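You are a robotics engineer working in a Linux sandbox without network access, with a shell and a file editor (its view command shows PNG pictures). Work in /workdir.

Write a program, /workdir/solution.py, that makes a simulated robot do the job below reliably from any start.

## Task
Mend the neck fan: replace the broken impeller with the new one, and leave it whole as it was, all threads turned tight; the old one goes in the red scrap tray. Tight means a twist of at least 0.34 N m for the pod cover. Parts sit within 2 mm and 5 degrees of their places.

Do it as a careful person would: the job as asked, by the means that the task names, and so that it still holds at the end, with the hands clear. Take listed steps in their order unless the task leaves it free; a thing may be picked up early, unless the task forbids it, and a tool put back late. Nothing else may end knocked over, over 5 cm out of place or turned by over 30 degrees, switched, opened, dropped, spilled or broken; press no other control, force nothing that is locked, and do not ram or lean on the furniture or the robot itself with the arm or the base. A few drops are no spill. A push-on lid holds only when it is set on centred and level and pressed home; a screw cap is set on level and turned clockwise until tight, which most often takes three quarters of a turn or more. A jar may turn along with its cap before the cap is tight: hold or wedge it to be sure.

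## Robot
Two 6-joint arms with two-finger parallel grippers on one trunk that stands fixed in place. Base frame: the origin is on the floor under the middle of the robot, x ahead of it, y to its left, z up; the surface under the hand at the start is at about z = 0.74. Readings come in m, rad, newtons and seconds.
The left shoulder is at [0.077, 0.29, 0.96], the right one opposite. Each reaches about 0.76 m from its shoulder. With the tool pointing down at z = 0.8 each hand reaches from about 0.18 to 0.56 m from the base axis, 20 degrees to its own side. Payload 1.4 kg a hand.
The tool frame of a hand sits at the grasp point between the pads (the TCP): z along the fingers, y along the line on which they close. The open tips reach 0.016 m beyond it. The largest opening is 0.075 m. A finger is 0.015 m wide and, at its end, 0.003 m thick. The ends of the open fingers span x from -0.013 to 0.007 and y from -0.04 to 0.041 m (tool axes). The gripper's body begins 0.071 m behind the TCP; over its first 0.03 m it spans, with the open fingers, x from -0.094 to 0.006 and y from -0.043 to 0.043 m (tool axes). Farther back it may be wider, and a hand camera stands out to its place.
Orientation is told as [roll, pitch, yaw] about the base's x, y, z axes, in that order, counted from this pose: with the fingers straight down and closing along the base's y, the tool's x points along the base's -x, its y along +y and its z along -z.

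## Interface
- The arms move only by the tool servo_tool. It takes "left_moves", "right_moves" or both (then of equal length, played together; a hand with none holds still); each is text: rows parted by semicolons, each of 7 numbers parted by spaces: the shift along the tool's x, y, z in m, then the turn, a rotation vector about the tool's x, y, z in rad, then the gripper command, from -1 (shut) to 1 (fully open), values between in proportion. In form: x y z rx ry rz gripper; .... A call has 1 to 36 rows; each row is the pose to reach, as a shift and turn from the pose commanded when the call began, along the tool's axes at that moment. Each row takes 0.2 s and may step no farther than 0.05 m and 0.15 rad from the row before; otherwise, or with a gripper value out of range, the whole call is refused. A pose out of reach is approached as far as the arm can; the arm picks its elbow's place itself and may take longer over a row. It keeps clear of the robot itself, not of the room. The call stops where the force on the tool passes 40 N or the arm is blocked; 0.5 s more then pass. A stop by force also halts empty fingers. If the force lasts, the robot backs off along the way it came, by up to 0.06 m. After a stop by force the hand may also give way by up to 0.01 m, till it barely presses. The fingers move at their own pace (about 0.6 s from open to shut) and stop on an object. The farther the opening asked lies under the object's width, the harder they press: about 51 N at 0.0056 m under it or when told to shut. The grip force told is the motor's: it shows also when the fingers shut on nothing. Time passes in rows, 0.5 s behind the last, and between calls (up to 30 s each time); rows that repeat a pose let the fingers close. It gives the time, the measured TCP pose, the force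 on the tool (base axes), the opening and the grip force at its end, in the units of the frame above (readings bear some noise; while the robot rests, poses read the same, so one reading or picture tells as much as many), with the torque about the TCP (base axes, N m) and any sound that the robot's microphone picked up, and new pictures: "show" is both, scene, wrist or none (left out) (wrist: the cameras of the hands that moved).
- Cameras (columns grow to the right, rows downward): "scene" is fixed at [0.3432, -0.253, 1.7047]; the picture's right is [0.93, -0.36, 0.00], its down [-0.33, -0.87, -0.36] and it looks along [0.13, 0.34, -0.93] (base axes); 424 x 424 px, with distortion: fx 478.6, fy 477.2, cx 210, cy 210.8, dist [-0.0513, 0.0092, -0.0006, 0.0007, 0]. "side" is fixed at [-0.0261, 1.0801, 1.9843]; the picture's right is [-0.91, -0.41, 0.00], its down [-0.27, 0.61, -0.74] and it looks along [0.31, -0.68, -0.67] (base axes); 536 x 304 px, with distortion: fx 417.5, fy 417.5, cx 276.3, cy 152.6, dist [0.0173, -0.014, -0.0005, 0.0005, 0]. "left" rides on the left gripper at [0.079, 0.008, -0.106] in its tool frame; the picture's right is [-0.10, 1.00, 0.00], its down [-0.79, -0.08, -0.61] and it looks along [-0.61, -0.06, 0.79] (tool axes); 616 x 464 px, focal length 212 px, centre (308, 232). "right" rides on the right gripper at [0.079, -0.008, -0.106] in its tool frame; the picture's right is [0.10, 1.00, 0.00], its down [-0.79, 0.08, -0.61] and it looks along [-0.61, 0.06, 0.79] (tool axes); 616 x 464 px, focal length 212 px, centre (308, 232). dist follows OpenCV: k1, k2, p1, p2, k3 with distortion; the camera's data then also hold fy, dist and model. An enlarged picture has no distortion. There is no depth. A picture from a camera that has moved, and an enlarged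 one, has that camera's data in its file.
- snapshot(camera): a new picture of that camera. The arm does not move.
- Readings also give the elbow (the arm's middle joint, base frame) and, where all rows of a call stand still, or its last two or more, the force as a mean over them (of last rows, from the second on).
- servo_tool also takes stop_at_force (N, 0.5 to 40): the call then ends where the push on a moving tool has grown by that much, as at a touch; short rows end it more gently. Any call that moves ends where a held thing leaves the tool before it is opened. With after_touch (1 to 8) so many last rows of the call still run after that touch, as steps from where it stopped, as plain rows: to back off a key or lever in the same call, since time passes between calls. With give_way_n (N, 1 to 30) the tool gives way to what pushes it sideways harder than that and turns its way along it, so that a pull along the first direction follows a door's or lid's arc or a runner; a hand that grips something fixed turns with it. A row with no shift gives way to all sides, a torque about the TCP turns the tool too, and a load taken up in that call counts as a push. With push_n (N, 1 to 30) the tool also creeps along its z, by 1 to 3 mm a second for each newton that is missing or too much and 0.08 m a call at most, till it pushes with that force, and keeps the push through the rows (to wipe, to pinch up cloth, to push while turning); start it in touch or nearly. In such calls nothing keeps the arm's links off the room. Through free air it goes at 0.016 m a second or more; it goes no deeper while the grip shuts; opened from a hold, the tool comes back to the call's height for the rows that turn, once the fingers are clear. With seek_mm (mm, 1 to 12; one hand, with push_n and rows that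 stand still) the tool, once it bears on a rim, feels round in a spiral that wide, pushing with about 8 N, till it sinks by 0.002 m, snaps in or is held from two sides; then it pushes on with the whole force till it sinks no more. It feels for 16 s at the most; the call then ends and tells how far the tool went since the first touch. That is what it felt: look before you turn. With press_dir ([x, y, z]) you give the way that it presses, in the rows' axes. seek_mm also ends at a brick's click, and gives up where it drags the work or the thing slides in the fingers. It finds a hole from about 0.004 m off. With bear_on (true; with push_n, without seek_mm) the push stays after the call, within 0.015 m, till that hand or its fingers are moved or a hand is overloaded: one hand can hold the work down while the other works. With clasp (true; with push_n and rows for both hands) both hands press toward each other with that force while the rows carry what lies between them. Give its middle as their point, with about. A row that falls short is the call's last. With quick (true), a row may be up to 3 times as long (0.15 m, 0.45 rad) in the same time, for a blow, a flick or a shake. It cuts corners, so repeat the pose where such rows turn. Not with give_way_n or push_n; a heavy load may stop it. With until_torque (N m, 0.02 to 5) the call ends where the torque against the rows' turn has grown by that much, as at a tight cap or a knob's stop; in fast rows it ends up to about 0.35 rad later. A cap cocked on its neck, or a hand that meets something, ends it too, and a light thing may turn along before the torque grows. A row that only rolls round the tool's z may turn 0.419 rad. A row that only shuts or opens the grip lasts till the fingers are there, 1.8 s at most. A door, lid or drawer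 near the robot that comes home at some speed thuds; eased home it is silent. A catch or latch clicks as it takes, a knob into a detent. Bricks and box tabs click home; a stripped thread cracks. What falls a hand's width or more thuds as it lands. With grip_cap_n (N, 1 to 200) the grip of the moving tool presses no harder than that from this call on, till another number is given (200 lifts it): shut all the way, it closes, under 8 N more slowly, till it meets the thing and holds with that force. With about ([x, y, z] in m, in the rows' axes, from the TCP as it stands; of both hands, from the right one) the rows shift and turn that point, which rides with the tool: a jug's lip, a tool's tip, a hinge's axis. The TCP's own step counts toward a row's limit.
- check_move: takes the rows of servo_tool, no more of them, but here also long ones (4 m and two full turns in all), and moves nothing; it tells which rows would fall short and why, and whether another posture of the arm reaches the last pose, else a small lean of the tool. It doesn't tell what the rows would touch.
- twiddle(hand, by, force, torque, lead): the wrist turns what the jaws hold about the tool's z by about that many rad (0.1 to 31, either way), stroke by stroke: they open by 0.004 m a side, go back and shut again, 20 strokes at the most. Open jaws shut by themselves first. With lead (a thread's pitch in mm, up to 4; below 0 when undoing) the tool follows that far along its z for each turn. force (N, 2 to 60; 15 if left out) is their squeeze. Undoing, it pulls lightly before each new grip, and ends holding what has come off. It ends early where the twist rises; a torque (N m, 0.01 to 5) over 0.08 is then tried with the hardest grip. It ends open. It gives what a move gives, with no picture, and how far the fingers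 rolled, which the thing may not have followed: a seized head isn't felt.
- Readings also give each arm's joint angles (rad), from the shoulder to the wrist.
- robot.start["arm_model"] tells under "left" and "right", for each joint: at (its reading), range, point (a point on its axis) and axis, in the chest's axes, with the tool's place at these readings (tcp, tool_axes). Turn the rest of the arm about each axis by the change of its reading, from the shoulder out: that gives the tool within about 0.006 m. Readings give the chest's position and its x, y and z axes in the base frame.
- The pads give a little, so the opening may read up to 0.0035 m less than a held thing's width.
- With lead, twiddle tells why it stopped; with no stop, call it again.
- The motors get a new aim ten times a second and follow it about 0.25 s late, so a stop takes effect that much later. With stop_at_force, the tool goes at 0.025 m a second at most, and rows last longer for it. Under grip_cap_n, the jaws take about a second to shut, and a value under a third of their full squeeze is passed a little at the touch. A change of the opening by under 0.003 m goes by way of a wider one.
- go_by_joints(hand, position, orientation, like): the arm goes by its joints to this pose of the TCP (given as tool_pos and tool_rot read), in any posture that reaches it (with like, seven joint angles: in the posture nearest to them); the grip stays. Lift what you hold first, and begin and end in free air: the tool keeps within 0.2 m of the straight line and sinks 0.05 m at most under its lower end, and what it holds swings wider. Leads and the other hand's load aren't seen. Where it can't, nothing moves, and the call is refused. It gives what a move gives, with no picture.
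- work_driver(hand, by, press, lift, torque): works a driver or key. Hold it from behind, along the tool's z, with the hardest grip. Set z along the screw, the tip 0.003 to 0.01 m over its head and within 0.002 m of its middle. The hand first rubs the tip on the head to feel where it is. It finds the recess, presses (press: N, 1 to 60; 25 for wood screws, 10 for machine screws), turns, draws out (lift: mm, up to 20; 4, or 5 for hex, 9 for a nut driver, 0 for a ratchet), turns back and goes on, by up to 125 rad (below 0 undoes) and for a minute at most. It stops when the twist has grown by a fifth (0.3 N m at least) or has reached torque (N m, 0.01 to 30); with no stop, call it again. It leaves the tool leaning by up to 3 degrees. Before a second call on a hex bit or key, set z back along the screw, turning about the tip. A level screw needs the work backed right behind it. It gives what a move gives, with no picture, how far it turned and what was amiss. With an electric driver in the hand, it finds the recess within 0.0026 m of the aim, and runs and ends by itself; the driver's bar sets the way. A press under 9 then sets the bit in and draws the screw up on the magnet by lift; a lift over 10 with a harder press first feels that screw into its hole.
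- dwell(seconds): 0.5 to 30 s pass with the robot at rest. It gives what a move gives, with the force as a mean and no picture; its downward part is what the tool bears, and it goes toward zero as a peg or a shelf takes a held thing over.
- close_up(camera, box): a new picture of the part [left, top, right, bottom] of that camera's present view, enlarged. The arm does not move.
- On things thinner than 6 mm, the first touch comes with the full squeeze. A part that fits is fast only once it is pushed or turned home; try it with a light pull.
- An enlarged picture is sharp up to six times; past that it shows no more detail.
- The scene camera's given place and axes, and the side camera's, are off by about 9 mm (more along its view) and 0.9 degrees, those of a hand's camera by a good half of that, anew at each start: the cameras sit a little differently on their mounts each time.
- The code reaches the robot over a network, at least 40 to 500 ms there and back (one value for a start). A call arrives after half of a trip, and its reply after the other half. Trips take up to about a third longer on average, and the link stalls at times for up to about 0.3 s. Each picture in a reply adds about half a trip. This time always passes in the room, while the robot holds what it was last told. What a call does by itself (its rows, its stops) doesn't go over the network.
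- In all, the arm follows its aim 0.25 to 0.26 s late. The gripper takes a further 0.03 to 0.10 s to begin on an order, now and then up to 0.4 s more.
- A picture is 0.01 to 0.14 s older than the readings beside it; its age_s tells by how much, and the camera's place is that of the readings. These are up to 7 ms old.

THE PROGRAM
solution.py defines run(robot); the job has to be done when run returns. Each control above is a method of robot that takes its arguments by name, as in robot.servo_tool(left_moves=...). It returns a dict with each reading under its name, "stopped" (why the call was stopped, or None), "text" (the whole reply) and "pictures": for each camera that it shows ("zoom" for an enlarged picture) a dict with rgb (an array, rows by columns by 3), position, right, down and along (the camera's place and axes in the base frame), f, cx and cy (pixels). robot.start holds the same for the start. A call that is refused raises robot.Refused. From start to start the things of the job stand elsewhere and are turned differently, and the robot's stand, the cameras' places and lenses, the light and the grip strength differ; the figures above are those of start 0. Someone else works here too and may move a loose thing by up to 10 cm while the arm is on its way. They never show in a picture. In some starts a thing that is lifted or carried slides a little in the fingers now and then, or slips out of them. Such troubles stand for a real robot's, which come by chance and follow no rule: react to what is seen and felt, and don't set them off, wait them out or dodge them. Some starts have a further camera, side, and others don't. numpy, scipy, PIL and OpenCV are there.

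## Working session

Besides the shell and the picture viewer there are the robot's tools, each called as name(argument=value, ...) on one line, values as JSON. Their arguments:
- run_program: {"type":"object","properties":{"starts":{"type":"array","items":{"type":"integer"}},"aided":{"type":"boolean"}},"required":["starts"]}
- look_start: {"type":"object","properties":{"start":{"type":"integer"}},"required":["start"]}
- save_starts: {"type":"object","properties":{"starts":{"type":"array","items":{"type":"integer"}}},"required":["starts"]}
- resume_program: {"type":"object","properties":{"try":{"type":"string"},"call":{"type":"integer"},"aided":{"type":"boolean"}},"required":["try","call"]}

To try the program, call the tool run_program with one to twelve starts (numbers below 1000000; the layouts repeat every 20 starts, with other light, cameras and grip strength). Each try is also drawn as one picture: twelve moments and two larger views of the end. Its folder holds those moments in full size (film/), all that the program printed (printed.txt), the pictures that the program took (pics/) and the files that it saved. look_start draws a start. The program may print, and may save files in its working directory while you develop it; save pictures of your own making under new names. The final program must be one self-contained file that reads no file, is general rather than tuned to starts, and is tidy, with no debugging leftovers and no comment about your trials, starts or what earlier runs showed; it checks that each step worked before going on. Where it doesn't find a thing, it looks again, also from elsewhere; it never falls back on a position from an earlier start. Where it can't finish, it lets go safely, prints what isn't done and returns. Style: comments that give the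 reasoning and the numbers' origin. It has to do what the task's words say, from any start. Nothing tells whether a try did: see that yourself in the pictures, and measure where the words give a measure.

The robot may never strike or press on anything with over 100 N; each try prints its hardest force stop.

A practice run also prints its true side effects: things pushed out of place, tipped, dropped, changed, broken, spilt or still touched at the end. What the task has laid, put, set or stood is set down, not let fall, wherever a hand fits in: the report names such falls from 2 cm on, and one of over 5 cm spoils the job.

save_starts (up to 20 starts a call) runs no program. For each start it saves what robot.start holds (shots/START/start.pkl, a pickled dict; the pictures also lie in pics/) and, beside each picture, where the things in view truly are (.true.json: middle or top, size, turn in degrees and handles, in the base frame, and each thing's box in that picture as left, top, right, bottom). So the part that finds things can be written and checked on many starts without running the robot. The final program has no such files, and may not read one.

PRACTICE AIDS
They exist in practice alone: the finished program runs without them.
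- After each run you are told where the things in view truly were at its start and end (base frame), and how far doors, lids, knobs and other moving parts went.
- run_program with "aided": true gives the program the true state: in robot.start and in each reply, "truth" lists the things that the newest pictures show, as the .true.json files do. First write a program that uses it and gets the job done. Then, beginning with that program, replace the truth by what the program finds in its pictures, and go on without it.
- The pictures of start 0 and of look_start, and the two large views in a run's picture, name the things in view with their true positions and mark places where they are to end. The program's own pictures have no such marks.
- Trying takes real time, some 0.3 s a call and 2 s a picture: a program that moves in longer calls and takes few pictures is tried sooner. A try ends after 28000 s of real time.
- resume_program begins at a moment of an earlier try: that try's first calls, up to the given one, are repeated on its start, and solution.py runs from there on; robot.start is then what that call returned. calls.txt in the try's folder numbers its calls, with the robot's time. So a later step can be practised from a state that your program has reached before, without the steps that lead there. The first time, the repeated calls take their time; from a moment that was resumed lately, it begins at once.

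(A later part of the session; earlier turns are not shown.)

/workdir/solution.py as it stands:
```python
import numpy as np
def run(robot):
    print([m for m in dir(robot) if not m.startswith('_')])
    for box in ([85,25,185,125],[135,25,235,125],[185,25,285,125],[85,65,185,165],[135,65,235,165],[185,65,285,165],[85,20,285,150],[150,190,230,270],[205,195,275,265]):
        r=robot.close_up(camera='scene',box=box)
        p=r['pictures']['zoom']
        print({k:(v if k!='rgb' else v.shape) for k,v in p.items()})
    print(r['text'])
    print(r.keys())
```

View /workdir/v/a.png

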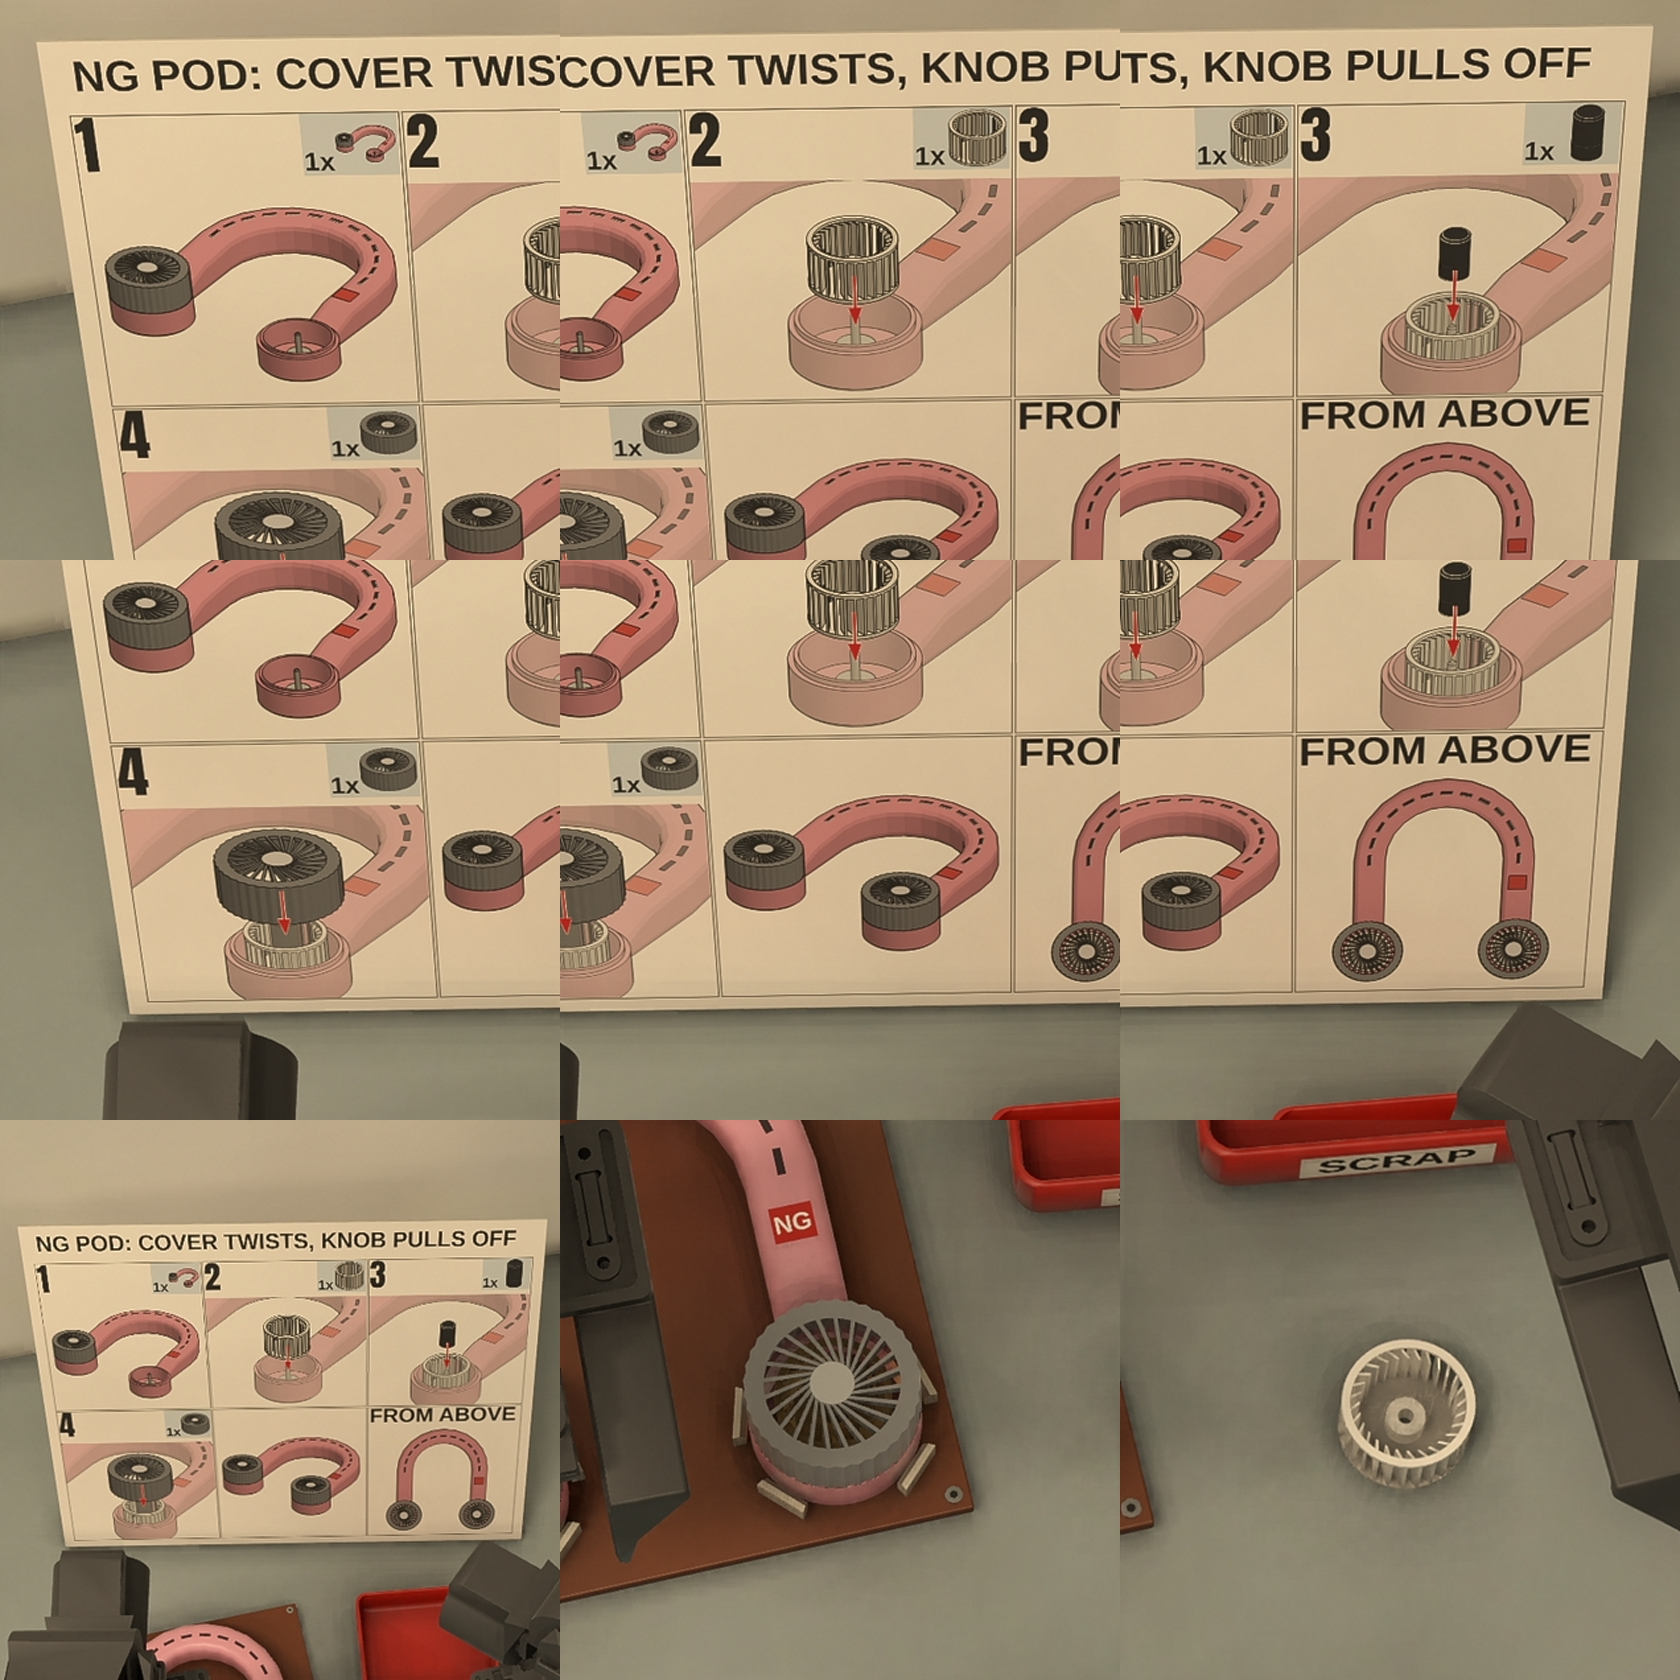

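```bash
cd /workdir; mkdir -p dev; cat > dev/kin.py <<'EOF'
import numpy as np, pickle
from scipy.spatial.transform import Rotation as Rot
from scipy.optimize import least_squares
R0=np.diag([-1.,1,-1])
def rot(rpy): return Rot.from_euler('xyz',rpy).as_matrix()@R0
class Arm:
    def __init__(s,start,side):
        m=start['arm_model'][side]
        s.at=np.array(m['at']);s.rng=np.array(m['range']);s.pt=np.array(m['point']);s.ax=np.array(m['axis']);s.tcp=np.array(m['tcp']);s.R=np.array(m['tool_axes']).T
        s.cp=np.array(start['chest position']);s.cR=np.array(start['chest axes']).T
    def fk(s,q):
        R=np.eye(3);t=np.zeros(3)
        for i in range(7):
            if i==2: continue
            Ri=Rot.from_rotvec(s.ax[i]/np.linalg.norm(s.ax[i])*(q[i]-s.at[i])).as_matrix()
            t=t+R@(s.pt[i]-Ri@s.pt[i]);R=R@Ri
        return s.cR@(R@s.tcp+t)+s.cp, s.cR@R@s.R
    def ik(s,p,R,q0=None):
        idx=[0,1,3,4,5,6]
        q=(s.at if q0 is None else q0).copy()
        def f(x):
            q[idx]=x;pp,RR=s.fk(q)
            return np.r_[pp-p,0.2*Rot.from_matrix(RR@R.T).as_rotvec()]
        r=least_squares(f,np.clip(q[idx],s.rng[idx,0]+1e-3,s.rng[idx,1]-1e-3),bounds=(s.rng[idx,0],s.rng[idx,1]))
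        q[idx]=r.x
        return q,np.linalg.norm(r.fun)
if __name__=='__main__':
    st=pickle.load(open('shots/0/start.pkl','rb'))
    np.set_printoptions(precision=2,suppress=True,linewidth=200)
    for p in [(0.505,0.023),(0.505,-0.077),(0.505,0.073),(0.455,0.023),(0.455,-0.027),(0.405,0.123),(0.55,-0.021),(0.613,-0.123),(0.411,-0.193)]:
      for z in (0.78,0.86):
        for side in ('left','right'):
            a=Arm(st,side);out=[]
            for yaw in range(-150,151,15):
                q,e=a.ik(np.array([*p,z]),rot([0,0,np.radians(yaw)]))
                out.append(f'{q[3]:.1f}' if e<1e-3 else ' - ')
            print(p,z,side[0],' '.join(out))
    print(list(range(-150,151,15)))
EOF
python3 dev/kin.py
```

```text
(0.505, 0.023) 0.78 l 0.9 0.7 0.5  -   -   -   -   -   -   -   -   -   -   -  0.6 0.8 0.9  -   -   -   - 
(0.505, 0.023) 0.78 r  -   -   -   -   -   -   -   -   -   -   -   -   -   -   -   -   -   -   -   -  0.2
(0.505, 0.023) 0.86 l 0.7 0.4  -   -   -   -   -   -   -   -   -   -   -   -   -  0.5 0.7  -   -   -   - 
(0.505, 0.023) 0.86 r  -   -   -   -   -   -   -   -   -   -   -   -   -   -   -   -   -   -   -   -   - 
(0.505, -0.077) 0.78 l  -   -   -   -   -   -   -   -   -   -   -   -   -   -   -   -   -   -   -   -   - 
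(0.505, -0.077) 0.78 r  -   -   -   -  1.2 1.0 0.9 0.8 0.6 0.4  -   -   -   -   -  0.5 0.7 0.9 1.0 1.1  - 
(0.505, -0.077) 0.86 l  -   -   -   -   -   -   -   -   -   -   -   -   -   -   -   -   -   -   -   -   - 
(0.505, -0.077) 0.86 r  -   -   -   -  1.0 0.9 0.7 0.5  -   -   -   -   -   -   -   -   -  0.6 0.8 0.9  - 
(0.505, 0.073) 0.78 l  -  1.1 1.0 0.8 0.7 0.4  -   -   -   -   -  0.2 0.6 0.8 0.9 1.0 1.1  -   -   -   - 
(0.505, 0.073) 0.78 r  -   -   -   -   -   -   -   -   -   -   -   -   -   -   -   -   -   -   -   -   - 
(0.505, 0.073) 0.86 l  -  0.9 0.7 0.5  -   -   -   -   -   -   -   -   -  0.4 0.7 0.8 1.0  -   -   -   - 
(0.505, 0.073) 0.86 r  -   -   -   -   -   -   -   -   -   -   -   -   -   -   -   -   -   -   -   -   - 
(0.455, 0.023) 0.78 l 1.3 1.2 1.1 1.0 0.8 0.7 0.6 0.6 0.5 0.6 0.7 0.8 0.9 1.0 1.1 1.2  -   -   -   -   - 
(0.455, 0.023) 0.78 r  -   -   -   -   -  1.0 0.9 0.7 0.5  -   -   -   -   -   -   -   -  0.4 0.7 0.9 1.0
(0.455, 0.023) 0.86 l 1.1 1.0 0.9 0.7 0.6  -   -   -   -   -   -  0.5 0.7 0.8 1.0 1.1  -   -   -   -   - 
(0.455, 0.023) 0.86 r  -   -   -   -   -  0.8 0.7 0.4  -   -   -   -   -   -   -   -   -   -   -  0.6 0.8
(0.455, -0.027) 0.78 l 1.0 0.8 0.6 0.2  -   -   -   -   -   -   -   -  0.4 0.7 0.9 1.0  -   -   -   -   - 
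(0.455, -0.027) 0.78 r  -   -   -   -   -  1.3 1.2 1.1 0.9 0.8 0.7 0.6 0.6 0.6 0.7 0.8 0.9 1.0 1.1 1.2 1.3
(0.455, -0.027) 0.86 l 0.7 0.5  -   -   -   -   -   -   -   -   -   -   -   -  0.6 0.8  -   -   -   -   - 
(0.455, -0.027) 0.86 r  -   -   -   -   -  1.1 1.0 0.9 0.7 0.6 0.4  -   -   -   -  0.4 0.6 0.8 0.9 1.0 1.1
(0.405, 0.123) 0.78 l 1.9 1.8 1.8 1.7 1.6 1.6 1.5 1.5 1.5 1.5 1.5 1.6 1.6 1.7 1.7 1.8 1.9  -   -   -   - 
(0.405, 0.123) 0.78 r  -   -   -   -   -   -  0.4  -   -   -   -   -   -   -   -   -   -   -   -   -   - 
(0.405, 0.123) 0.86 l 1.8 1.7 1.6 1.6 1.5 1.5 1.4 1.4 1.4 1.4 1.4 1.4 1.5 1.6 1.6 1.7 1.7  -   -   -   - 
(0.405, 0.123) 0.86 r  -   -   -   -   -   -   -   -   -   -   -   -   -   -   -   -   -   -   -   -   - 
(0.55, -0.021) 0.78 l  -   -   -   -   -   -   -   -   -   -   -   -   -   -   -   -   -   -   -   -   - 
(0.55, -0.021) 0.78 r  -   -   -   -   -   -   -   -   -   -   -   -   -   -   -   -   -   -   -   -   - 
(0.55, -0.021) 0.86 l  -   -   -   -   -   -   -   -   -   -   -   -   -   -   -   -   -   -   -   -   - 
(0.55, -0.021) 0.86 r  -   -   -   -   -   -   -   -   -   -   -   -   -   -   -   -   -   -   -   -   - 
(0.613, -0.123) 0.78 l  -   -   -   -   -   -   -   -   -   -   -   -   -   -   -   -   -   -   -   -   - 
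(0.613, -0.123) 0.78 r  -   -   -   -   -   -   -   -   -   -   -   -   -   -   -   -   -   -   -   -   - 
(0.613, -0.123) 0.86 l  -   -   -   -   -   -   -   -   -   -   -   -   -   -   -   -   -   -   -   -   - 
(0.613, -0.123) 0.86 r  -   -   -   -   -   -   -   -   -   -   -   -   -   -   -   -   -   -   -   -   - 
(0.411, -0.193) 0.78 l  -   -   -   -   -   -   -   -   -   -   -   -   -   -   -   -   -   -   -   -   - 
(0.411, -0.193) 0.78 r  -   -   -  2.0 1.9 1.9 1.8 1.8 1.7 1.7 1.6 1.6 1.6 1.7 1.7 1.7 1.8 1.9 1.9 2.0  - 
(0.411, -0.193) 0.86 l  -   -   -   -   -   -   -   -   -   -   -   -   -   -   -   -   -   -   -   -   - 
(0.411, -0.193) 0.86 r  -   -   -  1.9 1.8 1.8 1.7 1.6 1.6 1.5 1.5 1.5 1.5 1.5 1.6 1.6 1.7 1.7 1.8 1.9  - 
[-150, -135, -120, -105, -90, -75, -60, -45, -30, -15, 0, 15, 30, 45, 60, 75, 90, 105, 120, 135, 150]
```

```bash
cd /workdir; cat > dev/base.py <<'EOF'
import numpy as np, cv2, pickle, os, time
from scipy.spatial.transform import Rotation as Rot
np.set_printoptions(precision=4,suppress=True,linewidth=200)
R0=np.diag([-1.,1,-1])
def rot(rpy): return Rot.from_euler('xyz',rpy).as_matrix()@R0
def rpy(R): return Rot.from_matrix(R@R0).as_euler('xyz')
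def rv(R): return Rot.from_matrix(R).as_rotvec()
def ex(v): return Rot.from_rotvec(v).as_matrix()
class H:
    def __init__(s,robot,side,p=None,R=None,g=1.0):
        s.robot=robot;s.side=side;s.r=robot.start
        s.p=np.array(s.r[side+'_tool_pos']) if p is None else p
        s.R=rot(s.r[side+'_tool_rot']) if R is None else R
        s.g=g
    def read(s): return np.array(s.r[s.side+'_tool_pos']),rot(s.r[s.side+'_tool_rot'])
    def go(s,p=None,R=None,g=None,step=0.03,turn=0.12,hold=2,tag='',**kw):
        p=s.p if p is None else np.array(p,float);R=s.R if R is None else R
        g=s.g if g is None else g
        d=s.R.T@(p-s.p);w=rv(s.R.T@R)
        n=int(max(1,np.ceil(np.linalg.norm(d)/step),np.ceil(np.linalg.norm(w)/turn)))
        rows=[np.r_[d*k/n,w*k/n,g] for k in range(1,n+1)]+[np.r_[d,w,g]]*hold
        s.r=s.robot.servo_tool(**{s.side+'_moves':';'.join(' '.join(f'{x:.6f}' for x in r) for r in rows)},**kw)
        s.p,s.R,s.g=p,R,g
        s.show(tag)
        return s.r
    def show(s,tag=''):
        pp,RR=s.read();r=s.r;k=s.side
        print(tag,f"t={r['t']}",'pos',pp,'err mm',np.round((pp-s.p)*1e3,1),'deg',np.round(np.degrees(rv(RR@s.R.T)),2),'F',r[k+'_contact_force'],'M',r[k+'_moment'],'w',r[k+'_grip_width'],r[k+'_grasp_force'],r['stopped'] or '')
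def truth(r,name):
    for t in r['truth']:
        if t['name']==name and 'centre' in t: return t
EOF
cat > dev/e1.py <<'EOF'
def run(robot):
    print(os.getcwd(), os.path.exists('/workdir/dev/base.py'))
    c=np.array(truth(robot.start,'pod cover')['centre'])
    L=H(robot,'left');Rr=H(robot,'right')
    Rr.go([0.25,-0.3,1.0],rot([0,0,0]))
    L.go(c+[0,0,0.14],rot([0,0,0]),show='both')
    print(L.r['text'])
    L.go(c+[0,0,0.06],rot([0,0,0]),show='both')
    robot.close_up(camera='left',box=[205,155,411,309])
    L.go(c+[0,0,0.06],rot([0,-0.25,0]),show='both')
    robot.close_up(camera='left',box=[205,155,411,309])
    print(robot.check_move(left_moves='0 0 0.01 0 0 0 1; -0.3 0 0 0 0 0 1'))
    L.go(c+[0,0,0.09],rot([0,0,0]),g=-1,hold=4,show='both')
    robot.close_up(camera='left',box=[205,155,411,309])
    L.go(g=0,hold=4,show='both')
    robot.close_up(camera='left',box=[205,155,411,309])
EOF
cat dev/base.py dev/e1.py > solution.py
```

```text
(no output)
```

run_program(starts=[3], aided=true)

```text
start 3: the program ran to its end; ended at 14 s after 11 calls; force stops 0; side effects: none; picture: runs/003_start3/film.png
truly, at the start (base frame, m): new impeller middle [0.367, 0.03, 0.752], turned -85.0 degrees; pod cover middle [0.455, 0.123, 0.78], turned -90.0 degrees; broken impeller middle [0.455, 0.123, 0.768], turned -90.0 degrees; red scrap tray top [0.543, 0.0, 0.744], turned 16.0 degrees; pink fan box middle [0.385, -0.226, 0.778], turned -91.0 degrees; neck fan body middle [0.522, 0.185, 0.769], turned -90.0 degrees; purple fan box middle [0.385, -0.312, 0.778], turned -90.0 degrees; red scrap tray middle [0.543, 0.0, 0.755], turned 16.0 degrees; scent pad middle [0.503, 0.505, 0.745], turned -90.0 degrees; white lead box middle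 [0.398, -0.391, 0.76], turned -89.0 degrees; yellow key middle [0.363, 0.575, 0.745], turned -90.0 degrees; blue cell middle [0.453, 0.573, 0.754], turned -90.0 degrees; scent cap middle [0.568, 0.505, 0.745], turned -90.0 degrees; shipping label middle [0.568, -0.34, 0.815], turned -90.0 degrees
truly, at the end (base frame, m): new impeller middle [0.367, 0.03, 0.752], turned -85.0 degrees; retaining knob middle [0.455, 0.123, 0.778], turned -90.0 degrees; pod cover middle [0.455, 0.123, 0.78], turned -90.0 degrees; broken impeller middle [0.455, 0.123, 0.768], turned -90.0 degrees; red scrap tray top [0.543, 0.0, 0.744], turned 16.0 degrees; neck fan body middle [0.522, 0.185, 0.769], turned -90.0 degrees; red scrap tray middle [0.543, 0.0, 0.755], turned 16.0 degrees; purple fan box middle [0.385, -0.312, 0.778], turned -90.0 degrees; pink fan box middle [0.385, -0.226, 0.778], turned -91.0 degrees; white lead box middle [0.398, -0.391, 0.76], turned -89.0 degrees; leaflet middle [0.809, 0.057, 0.873], turned -85.0 degrees; fan carton left bottom flap middle [0.35, -0.55, 0.749], turned to 0.0 degrees (shut 90.0, open 0.0); shipping label middle [0.568, -0.34, 0.815], turned -90.0 degrees; fan carton front bottom flap middle [0.347, -0.57, 0.742], turned to 0.0 degrees (shut 90.0, open 0.0); scent pad middle [0.503, 0.505, 0.745], turned -90.0 degrees; fan carton left wall middle [0.448, -0.55, 0.749], turned to 2.0 degrees (shut 90.0, open 0.0)
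truly, parts that move: fan carton left bottom flap turns from 90 (shut) to 0 (open) degrees: 0 at the start, 0 to 0 on the way, 0 at the end; fan carton front bottom flap turns from 90 (shut) to 0 (open) degrees: 0 at the start, 0 to 0 on the way, 0 at the end; fan carton left wall turns from 90 (shut) to 0 (open) degrees: 2 at the start, 2 to 2 on the way, 2 at the end
], 'yaw': -90.0, 'tilt': 0, 'foot_top_z': [0.767, 0.788]}, {'name': 'pod cover', 'centre': [0.455, 0.123, 0.78], 'size': [0.06, 0.06, 0.024], 'yaw': -90.0, 'tilt': 0, 'foot_top_z': [0.768, 0.792]}, {'name': 'broken impeller', 'centre': [0.455, 0.123, 0.768], 'size': [0.04, 0.04, 0.024], 'yaw': -90.0, 'tilt': 0, 'foot_top_z': [0.756, 0.78]}, {'name': 'red scrap tray', 'top': [0.543, 0.0, 0.744], 'size': [0.114, 0.094], 'yaw': 16.0}, {'name': 'neck fan body', 'centre': [0.522, 0.185, 0.769], 'size': [0.184, 0.193, 0.046], 'yaw': -90.0, 'tilt': 0, 'foot_top_z': [0.746, 0.792]}, {'name': 'red scrap tray', 'centre': [0.543, 0.0, 0.755], 'size': [0.12, 0.1, 0.03], 'yaw': 16.0, 'tilt': 0, 'foot_top_z': [0.74, 0.77]}, {'name': 'purple fan box', 'centre': [0.385, -0.312, 0.778], 'size': [0.054, 0.178, 0.076], 'yaw': -90.0, 'tilt': 0, 'foot_top_z': [0.74, 0.816]}, {'name': 'pink fan box', 'centre': [0.385, -0.226, 0.778], 'size': [0.054, 0.178, 0.076], 'yaw': -91.0, 'tilt': 0, 'foot_top_z': [0.74, 0.816]}, {'name': 'white lead box', 'centre': [0.398, -0.391, 0.76], 'size': [0.04, 0.1, 0.04], 'yaw': -89.0, 'tilt': 0, 'foot_top_z': [0.74, 0.78]}, {'name': 'leaflet', 'centre': [0.809, 0.057, 0.873], 'size': [0.42, 0.193, 0.265], 'yaw': -85.0, 'tilt': 0, 'foot_top_z': [0.74, 1.005]}, {'name': 'fan carton left bottom flap', 'centre': [0.35, -0.55, 0.749], 'handles': [[0.308, -0.582, 0.75]], 'moves': 'turns', 'axis': [0.0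, -1.0, 0.03], 'pivot': [0.401, -0.55, 0.749], 'now': 0.0, 'shut_open': [90.0, 0.0]}, {'name': 'shipping label', 'centre': [0.568, -0.34, 0.815], 'size': [0.092, 0.114, 0.0], 'yaw': -90.0, 'tilt': 0, 'foot_top_z': [0.814, 0.816]}, {'name': 'fan carton front bottom flap', 'centre': [0.347, -0.57, 0.742], 'handles': [[0.304, -0.531, 0.742]], 'moves': 'turns', 'axis': [0.0, 1.0, 0.0], 'pivot': [0.397, -0.57, 0.742], 'now': 0.0, 'shut_open': [90.0, 0.0]}, {'name': 'scent pad', 'centre': [0.503, 0.505, 0.745], 'size': [0.015, 0.015, 0.009], 'yaw': -90.0, 'tilt': 0, 'foot_top_z': [0.74, 0.749]}, {'name': 'fan carton left wall', 'centre': [0.448, -0.55, 0.749], 'moves': 'turns', 'axis': [-1.0, 0.0, 0.0], 'pivot': [0.448, -0.65, 0.751], 'now': 2.0, 'shut_open': [90.0, 0.0]}], 'pictures': {}}
 t=11.3 pos [0.455  0.1232 0.8701] err mm [0.  0.2 0.1] deg [ 0.   -0.52  0.29] F [-7.0, 1.6, -1.0] M [0.05, -0.03, 0.04] w 0.0002 37.8 
 t=13.5 pos [0.4552 0.1228 0.8701] err mm [ 0.2 -0.2  0.1] deg [ 0.   -0.4   0.11] F [-6.5, 1.6, -0.3] M [0.04, -0.06, 0.05] w 0.0377 0.0
```

```bash
cd /workdir; cut -c1-420 runs/003_start3/printed.txt; grep -o "{'name': 'retaining knob[^}]*}" runs/003_start3/printed.txt; ls runs/003_start3/pics/*.png; cat > dev/mont.py <<'EOF'
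import sys,cv2,numpy as np,glob
# usage: mont.py out cols width files...
out,cols,w=sys.argv[1],int(sys.argv[2]),int(sys.argv[3]);t=[]
for f in sys.argv[4:]:
    im=cv2.imread(f);h=int(w*464/616)
    s=min(w/im.shape[1],h/im.shape[0]);im=cv2.resize(im,None,fx=s,fy=s,interpolation=cv2.INTER_AREA if s<1 else cv2.INTER_CUBIC)
    c=np.zeros((h,w,3),np.uint8);c[:min(h,im.shape[0]),:min(w,im.shape[1])]=im[:h,:w]
    p=f.split('/');cv2.putText(c,(p[1].split('start')[-1]+':' if p[0]=='runs' else '')+p[-1][:-4],(3,14),0,0.5,(0,255,255),1);t.append(c)
while len(t)%cols:t.append(np.zeros_like(t[0]))
cv2.imwrite(out,np.vstack([np.hstack(t[k:k+cols]) for k in range(0,len(t),cols)]))
EOF
python3 dev/mont.py v/a.png 3 616 $(ls runs/003_start3/pics/*.png | grep -v 000_ | grep -E 'left|zoom')
```

```text
/workdir/runs/003_start3 True
 t=2.8 pos [ 0.2503 -0.3009  0.999 ] err mm [ 0.3 -0.9 -1. ] deg [-0.23 -0.29 -0.23] F [2.3, 0.1, 1.6] M [-0.04, -0.05, -0.06] w 0.0747 0.1 
 t=5.1 pos [0.455  0.1231 0.9211] err mm [0.  0.1 1.1] deg [ 0.06 -0.4  -0.29] F [-7.7, 3.7, -1.5] M [0.03, -0.02, -0.01] w 0.0751 0.0 
t: 5.1
left_tool_pos: [0.455, 0.1231, 0.9211]
left_tool_rot: [0.001, -0.007, -0.005]
left_contact_force: [-7.7, 3.7, -1.5]
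left_mean force: [-6.17, 3.05, -1.02]
left_moment: [0.03, -0.02, -0.01]
left_grip_width: 0.0751
left_grasp_force: 0.0
left_joint angles: [0.384, 0.871, 0.0, 0.815, 1.449, 1.574, 0.38]
left_elbow: [0.2654, 0.2192, 1.132]
right_tool_pos: [0.2502, -0.3009, 0.999]
right_tool_rot: [-0.004, -0.004, -0.004]
right_contact_force: [2.9, 0.3, 1.7]
right_mean force: [2.08, 0.45, 1.17]
right_moment: [-0.08, 0.0, -0.03]
right_grip_width: 0.0747
right_grasp_force: 0.0
right_joint angles: [-0.002, -0.147, 0.0, 1.885, 1.4, 1.574, 0.002]
right_elbow: [0.0423, -0.305, 1.2194]
left joints allow a turn about the tool's z of: [2.443, -1.571]
chest position: [-0.0001, 0.0, 0.9601]
chest axes: [[1.0, 0.0, 0.0], [0.0, 1.0, 0.0], [0.0, 0.0, 1.0]]
 t=6.9 pos [0.4549 0.1224 0.8418] err mm [-0.1 -0.6  1.8] deg [ 0.23 -0.11 -0.17] F [-1.3, 1.1, 1.6] M [0.02, -0.01, 0.0] w 0.0751 0.0 
 t=8.8 pos [0.4539 0.1227 0.8387] err mm [-1.1 -0.3 -1.3] deg [ 0.    0.52 -0.4 ] F [5.5, -1.5, -0.7] M [-0.03, 0.05, 0.0] w 0.0751 0.0 
{'stopped': None, 'text': "left hand would fall short: row 2 (row 2: the arm can't take that pose from this posture; short by 0.192 m and 0.0 rad; no clear posture reaches the last pose from here)", 'left hand would fall short': "row 2 (row 2: the arm can't take that pose from this posture; short by 0.192 m and 0.0 rad; no clear posture reaches the last pose from here)", 'truth': [{'name': 'new impeller', 'centre': [
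 t=11.3 pos [0.455  0.1232 0.8701] err mm [0.  0.2 0.1] deg [ 0.   -0.52  0.29] F [-7.0, 1.6, -1.0] M [0.05, -0.03, 0.04] w 0.0002 37.8 
 t=13.5 pos [0.4552 0.1228 0.8701] err mm [ 0.2 -0.2  0.1] deg [ 0.   -0.4   0.11] F [-6.5, 1.6, -0.3] M [0.04, -0.06, 0.05] w 0.0377 0.0 
{'name': 'retaining knob', 'centre': [0.455, 0.123, 0.778], 'size': [0.013, 0.013, 0.021], 'yaw': -90.0, 'tilt': 0, 'foot_top_z': [0.767, 0.788]}
runs/003_start3/pics/000_left.png
runs/003_start3/pics/000_right.png
runs/003_start3/pics/000_scene.png
runs/003_start3/pics/000_side.png
runs/003_start3/pics/002_left.png
runs/003_start3/pics/002_scene.png
runs/003_start3/pics/003_left.png
runs/003_start3/pics/003_scene.png
runs/003_start3/pics/004_zoom.png
runs/003_start3/pics/005_left.png
runs/003_start3/pics/005_scene.png
runs/003_start3/pics/006_zoom.png
runs/003_start3/pics/008_left.png
runs/003_start3/pics/008_scene.png
runs/003_start3/pics/009_zoom.png
runs/003_start3/pics/010_left.png
runs/003_start3/pics/010_scene.png
runs/003_start3/pics/011_zoom.png
```

View /workdir/v/a.png

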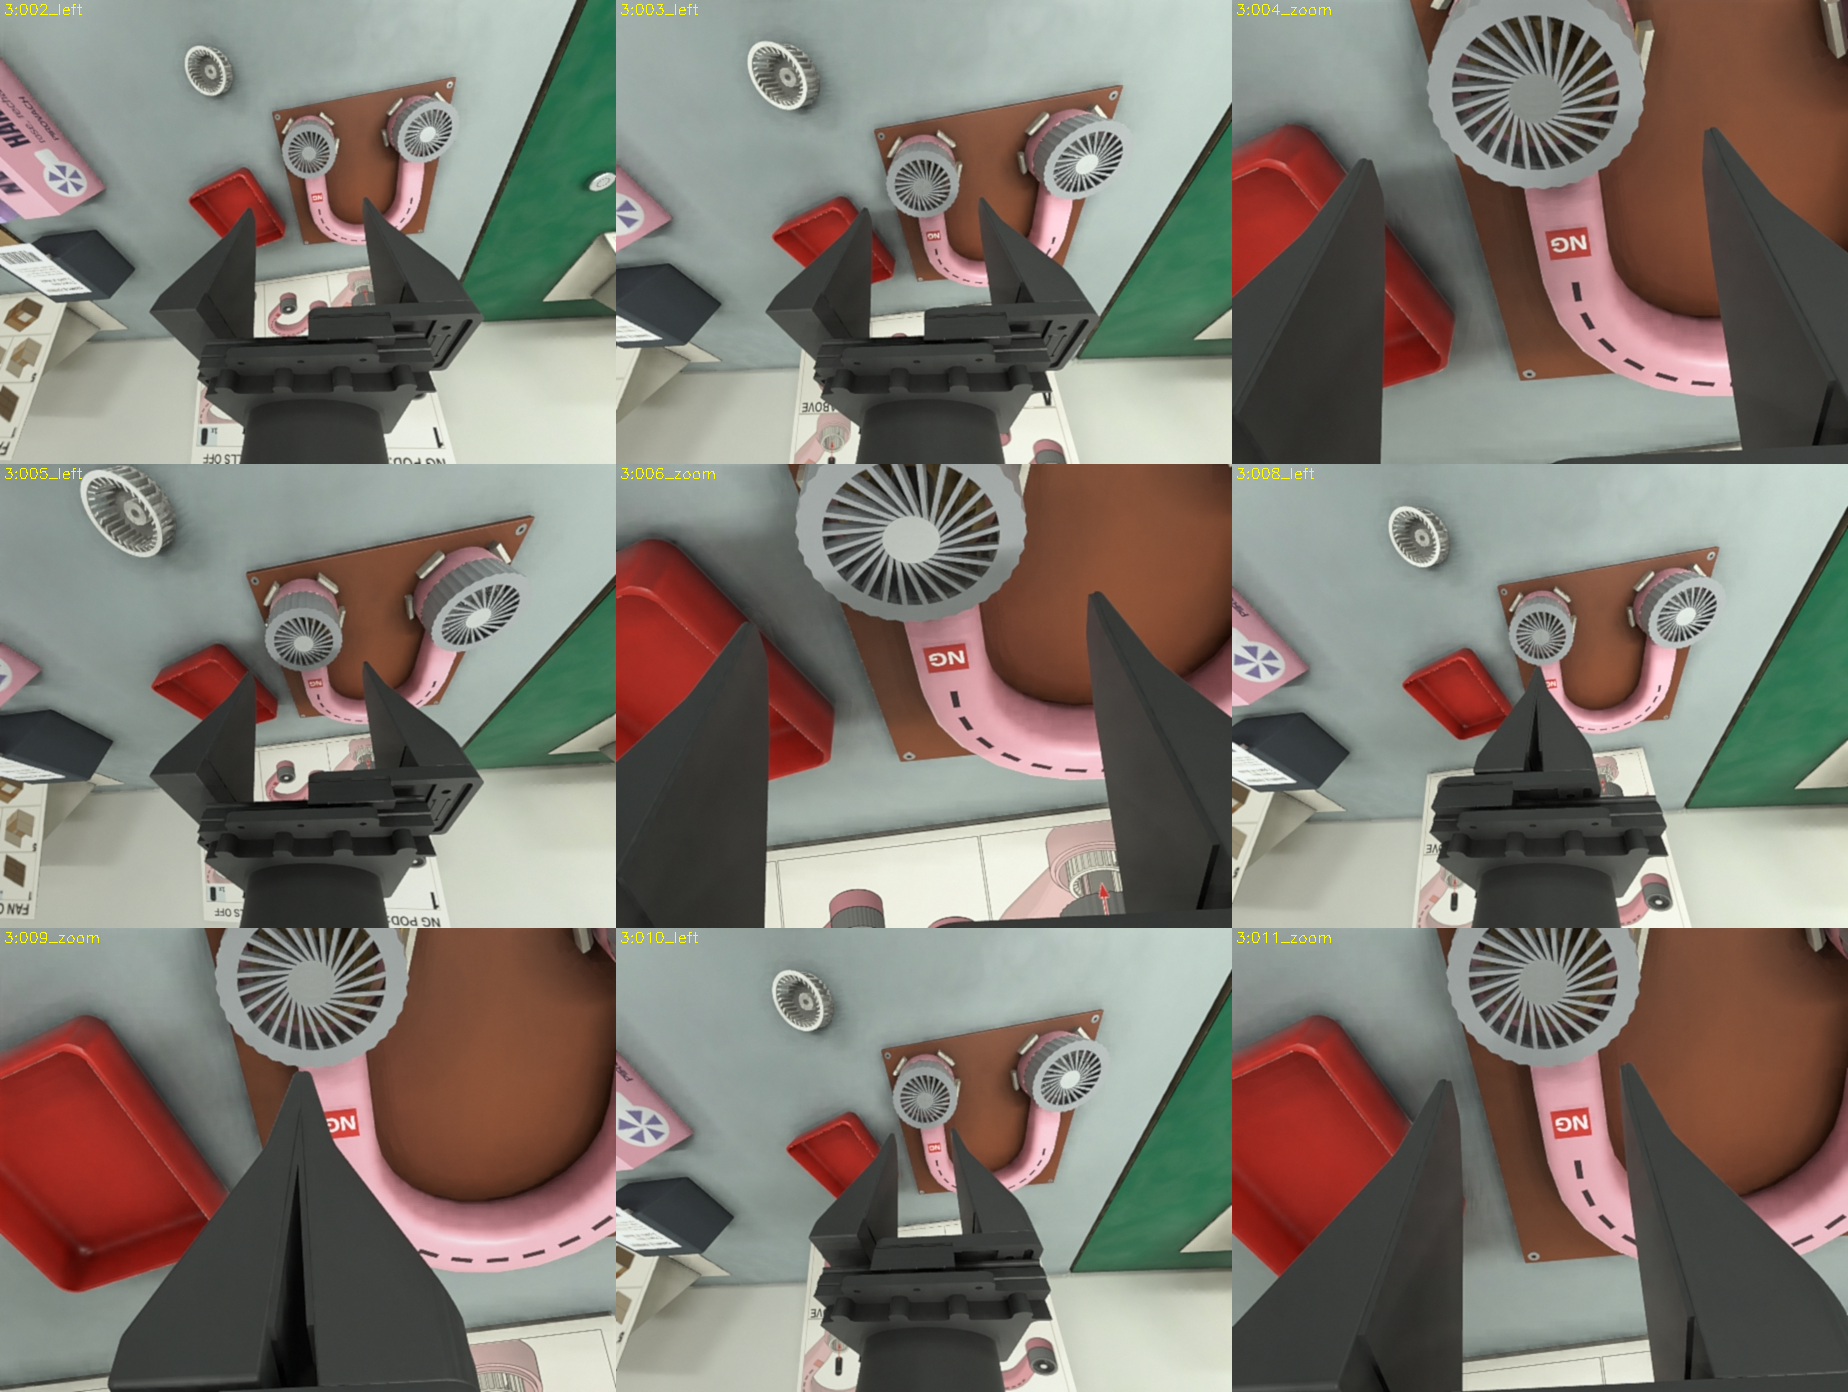

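```bash
cd /workdir; python3 -c "
import pickle
for i in range(20):
    s=pickle.load(open(f'shots/{i}/start.pkl','rb'))['pictures']
    print(i,[(c,p['f'],p['cx'],p['cy'],'dist' in p) for c,p in s.items()][1:3], s['scene']['position'],s['scene']['f'], 'side' in s)
" | cut -c1-150 | head -8
cat >> dev/base.py <<'EOF'
LOG=[]
def keep(r,tag=''):
    LOG.append(dict(tag=tag,**{k:v for k,v in r.items() if k not in('text',)}))
    pickle.dump(LOG,open('log.pkl','wb'))
def proj(p,X):
    d=np.asarray(X)-p['position'];z=d@p['along']
    return np.stack([p['f']*(d@p['right'])/z+p['cx'],p['f']*(d@p['down'])/z+p['cy']],-1)
EOF
cat > dev/e2.py <<'EOF'
def run(robot):
    c=np.array(truth(robot.start,'pod cover')['centre'])
    L=H(robot,'left');Rr=H(robot,'right')
    keep(robot.start,'start')
    Rr.go([0.25,-0.3,1.0],rot([0,0,0]))
    t0=time.time()
    for d,o in [((0,0.06,0.16),(0,0,0)),((0,0,0.06),(0,0,0)),((0,0,0.04),(0,0,0)),((0,0,0.06),(0,0,0)),((0.01,0,0.06),(0,0,0)),((0,0,0.06),(0,0,0)),((0,0.01,0.06),(0,0,0)),((0,0,0.06),(0,0,0)),((0,0,0.06),(0,0,0.7)),((0,0,0.06),(0,0,1.3)),((0,0,0.06),(0,0,0)),((0,0,0.06),(0,0,-0.7)),((0,0,0.06),(0,0,-1.4)),((0,0,0.06),(0,0,0)),((0,0,0.06),(0,-0.3,0)),((0.05,0.06,0.08),(0,-0.3,0)),((0.0,0.12,0.08),(0,0,-0.5)),((-0.1,0.0,0.05),(0,0,0)),((-0.1,-0.1,0.05),(0,0,-0.5)),((0.0,-0.1,0.08),(0,0,0.8))]:
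        keep(L.go(c+d,rot(o),show='wrist',turn=0.14),'view')
    print('real',time.time()-t0)
    # the left fingers seen from the side by the right camera
    L.go([0.33,-0.02,0.93],rot([0,0,0]))
    Rr.go([0.33,-0.16,0.97],rot([0,0,np.pi/2]),turn=0.14,show='wrist')
    keep(Rr.go([0.40,-0.12,0.95],rot([0,-0.5,np.pi/2]),show='wrist'),'side')
    uv=proj(Rr.r['pictures']['right'],L.p+[0.01,-0.037,0.02])
    print(uv)
    keep(robot.close_up(camera='right',box=[uv[0]-80,uv[1]-60,uv[0]+80,uv[1]+60]),'sidez')
EOF
cat dev/base.py dev/e2.py > solution.py
```

```text
0 [('right', 212.3, 308.0, 232.0, False), ('left', 212.3, 308.0, 232.0, False)] [ 0.3432 -0.253   1.7047] 478.6 True
1 [('right', 212.3, 308.0, 232.0, False), ('left', 212.3, 308.0, 232.0, False)] [ 0.2423 -0.0161  1.7364] 428.3 True
2 [('right', 212.3, 308.0, 232.0, False), ('left', 212.3, 308.0, 232.0, False)] [ 0.3973 -0.0892  1.7263] 468.6 True
3 [('right', 212.3, 308.0, 232.0, False), ('left', 212.3, 308.0, 232.0, False)] [ 0.2552 -0.0117  1.7153] 393.6 True
4 [('right', 212.3, 308.0, 232.0, False), ('left', 212.3, 308.0, 232.0, False)] [0.1852 0.0725 1.7128] 454.7 True
5 [('right', 212.3, 308.0, 232.0, False), ('left', 212.3, 308.0, 232.0, False)] [0.2095 0.0713 1.7381] 470.8 True
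6 [('right', 212.3, 308.0, 232.0, False), ('left', 212.3, 308.0, 232.0, False)] [ 0.2341 -0.0196  1.7026] 419.2 True
7 [('right', 212.3, 308.0, 232.0, False), ('left', 212.3, 308.0, 232.0, False)] [0.3671 0.2885 1.681 ] 418.6 True
```

run_program(starts=[3], aided=true)

```text
start 3: the program ran to its end; ended at 50 s after 25 calls; force stops 0; side effects: none; picture: runs/004_start3/film.png
truly, at the start (base frame, m): new impeller middle [0.367, 0.03, 0.752], turned -85.0 degrees; pod cover middle [0.455, 0.123, 0.78], turned -90.0 degrees; broken impeller middle [0.455, 0.123, 0.768], turned -90.0 degrees; red scrap tray top [0.543, 0.0, 0.744], turned 16.0 degrees; pink fan box middle [0.385, -0.226, 0.778], turned -91.0 degrees; neck fan body middle [0.522, 0.185, 0.769], turned -90.0 degrees; purple fan box middle [0.385, -0.312, 0.778], turned -90.0 degrees; red scrap tray middle [0.543, 0.0, 0.755], turned 16.0 degrees; scent pad middle [0.503, 0.505, 0.745], turned -90.0 degrees; white lead box middle [0.398, -0.391, 0.76], turned -89.0 degrees; yellow key middle [0.363, 0.575, 0.745], turned -90.0 degrees; blue cell middle [0.453, 0.573, 0.754], turned -90.0 degrees; scent cap middle [0.568, 0.505, 0.745], turned -90.0 degrees; shipping label middle [0.568, -0.34, 0.815], turned -90.0 degrees
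truly, at the end (base frame, m): new impeller middle [0.367, 0.03, 0.752], turned -85.0 degrees; retaining knob middle [0.455, 0.123, 0.778], turned -90.0 degrees; pod cover middle [0.455, 0.123, 0.78], turned -90.0 degrees; broken impeller middle [0.455, 0.123, 0.768], turned -90.0 degrees; red scrap tray top [0.543, 0.0, 0.744], turned 16.0 degrees; pink fan box middle [0.385, -0.226, 0.778], turned -91.0 degrees; purple fan box middle [0.385, -0.312, 0.778], turned -90.0 degrees; shipping label middle [0.568, -0.34, 0.815], turned -90.0 degrees; red scrap tray middle [0.543, 0.0, 0.755], turned 16.0 degrees; label feeder middle [0.594, -0.34, 0.777], turned -90.0 degrees; neck fan body middle [0.522, 0.185, 0.769], turned -90.0 degrees; fan carton left wall middle [0.448, -0.55, 0.749], turned to 2.0 degrees (shut 90.0, open 0.0); fan carton left top flap middle [0.545, -0.55, 0.749], turned to 0.0 degrees (shut 90.0, open 0.0)
truly, parts that move: fan carton left bottom flap turns from 90 (shut) to 0 (open) degrees: 0 at the start, 0 to 0 on the way, 0 at the end; fan carton front bottom flap turns from 90 (shut) to 0 (open) degrees: 0 at the start, 0 to 0 on the way, 0 at the end; fan carton left wall turns from 90 (shut) to 0 (open) degrees: 2 at the start, 2 to 2 on the way, 2 at the end; fan carton left top flap turns from 90 (shut) to 0 (open) degrees: 0 at the start, 0 to 0 on the way, 0 at the end
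.1  2.5 -2.7] deg [ 0.4   0.29 -0.23] F [8.0, -1.8, -0.2] M [0.03, 0.05, -0.04] w 0.0751 0.0 
 t=13.4 pos [0.4525 0.1335 0.8367] err mm [-2.5  0.5 -3.3] deg [0.4  0.4  0.11] F [0.2, -1.2, -1.8] M [-0.02, 0.01, 0.04] w 0.0751 0.0 
 t=14.7 pos [0.4551 0.123  0.8397] err mm [ 0.1  0.  -0.3] deg [ 0.11 -0.29 -0.29] F [-5.9, 3.1, -0.1] M [0.02, -0.04, -0.02] w 0.0751 0.0 
 t=16.8 pos [0.4541 0.1229 0.8399] err mm [-0.9 -0.1 -0.1] deg [ 0.16 -0.01 -0.29] F [-3.4, 1.2, 0.2] M [-0.02, -0.03, -0.05] w 0.0751 0.0 
 t=18.9 pos [0.4529 0.1239 0.8384] err mm [-2.1  0.9 -1.6] deg [ 0.16  0.13 -0.46] F [5.9, -3.2, -0.8] M [0.05, 0.03, -0.03] w 0.0751 0.1 
 t=22.0 pos [0.4548 0.1233 0.8418] err mm [-0.2  0.3  1.8] deg [-0.11 -0.29  0.63] F [0.5, 0.3, 1.7] M [-0.03, -0.01, 0.0] w 0.0751 0.0 
 t=24.1 pos [0.4546 0.1239 0.8391] err mm [-0.4  0.9 -0.9] deg [0.15 0.18 0.29] F [0.7, -0.2, -1.0] M [-0.05, 0.0, 0.05] w 0.0751 0.0 
 t=26.2 pos [0.4549 0.1234 0.8399] err mm [-0.1  0.4 -0.1] deg [ 0.02 -0.11  0.17] F [-5.3, 3.1, 0.4] M [-0.01, -0.06, 0.01] w 0.0751 0.0 
 t=29.4 pos [0.4542 0.1229 0.8391] err mm [-0.8 -0.1 -0.9] deg [ 0.12  0.4  -0.4 ] F [6.5, -3.4, -0.6] M [0.0, -0.01, -0.03] w 0.0751 0.1 
 t=31.1 pos [0.4534 0.1235 0.8395] err mm [-1.6  0.5 -0.5] deg [-0.22  0.4  -0.24] F [5.1, -2.2, 0.0] M [0.01, 0.06, 0.01] w 0.0751 0.0 
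 t=32.8 pos [0.5067 0.1846 0.8613] err mm [1.7 1.6 1.3] deg [ 0.   -0.52  0.29] F [-6.1, 1.1, -0.2] M [0.0, -0.07, 0.05] w 0.0751 0.0 
 t=35.0 pos [0.457  0.242  0.8612] err mm [ 2.  -1.   1.2] deg [ 0.09 -0.44  0.12] F [5.1, -1.6, 0.9] M [-0.03, -0.03, 0.09] w 0.0751 0.0 
 t=37.3 pos [0.3541 0.1209 0.8298] err mm [-0.9 -2.1 -0.2] deg [ 0.17  0.52 -0.4 ] F [5.0, -2.8, -0.2] M [0.03, 0.01, -0.04] w 0.0751 0.0 
 t=39.2 pos [0.3551 0.0234 0.8302] err mm [0.1 0.4 0.2] deg [-0.05 -0.1   0.23] F [0.9, -0.4, 0.9] M [0.01, 0.02, 0.06] w 0.0751 0.1 
 t=42.5 pos [0.4548 0.0235 0.8602] err mm [-0.2  0.5  0.2] deg [ 0.    0.   -0.46] F [-7.0, 5.2, -0.1] M [-0.05, -0.02, -0.05] w 0.0751 0.1 
real 33.15052795410156
 t=45.0 pos [ 0.3297 -0.0212  0.9304] err mm [-0.3 -1.2  0.4] deg [0.   0.   0.23] F [-3.8, 2.9, -2.3] M [-0.05, 0.03, 0.05] w 0.0751 0.1 
 t=47.7 pos [ 0.3109 -0.193   0.9766] err mm [-19.1 -33.    6.6] deg [  0.04   0.23 -21.53] F [4.0, 1.0, 1.7] M [0.03, 0.05, -0.04] w 0.0747 0.1 
 t=49.8 pos [ 0.3891 -0.181   0.9572] err mm [-10.9 -61.    7.2] deg [ -0.33   0.11 -21.5 ] F [0.6, 0.2, -0.2] M [-0.04, 0.08, -0.05] w 0.0747 0.2 
[384.3457 266.9471]
```

```bash
cd /workdir; ls runs/004_start3/pics/*.png | tail -4;  python3 dev/mont.py v/a.png 3 616 $(ls runs/004_start3/pics/*.png | tail -3)
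```

```text
runs/004_start3/pics/027_left.png
runs/004_start3/pics/030_right.png
runs/004_start3/pics/032_right.png
runs/004_start3/pics/033_zoom.png
```

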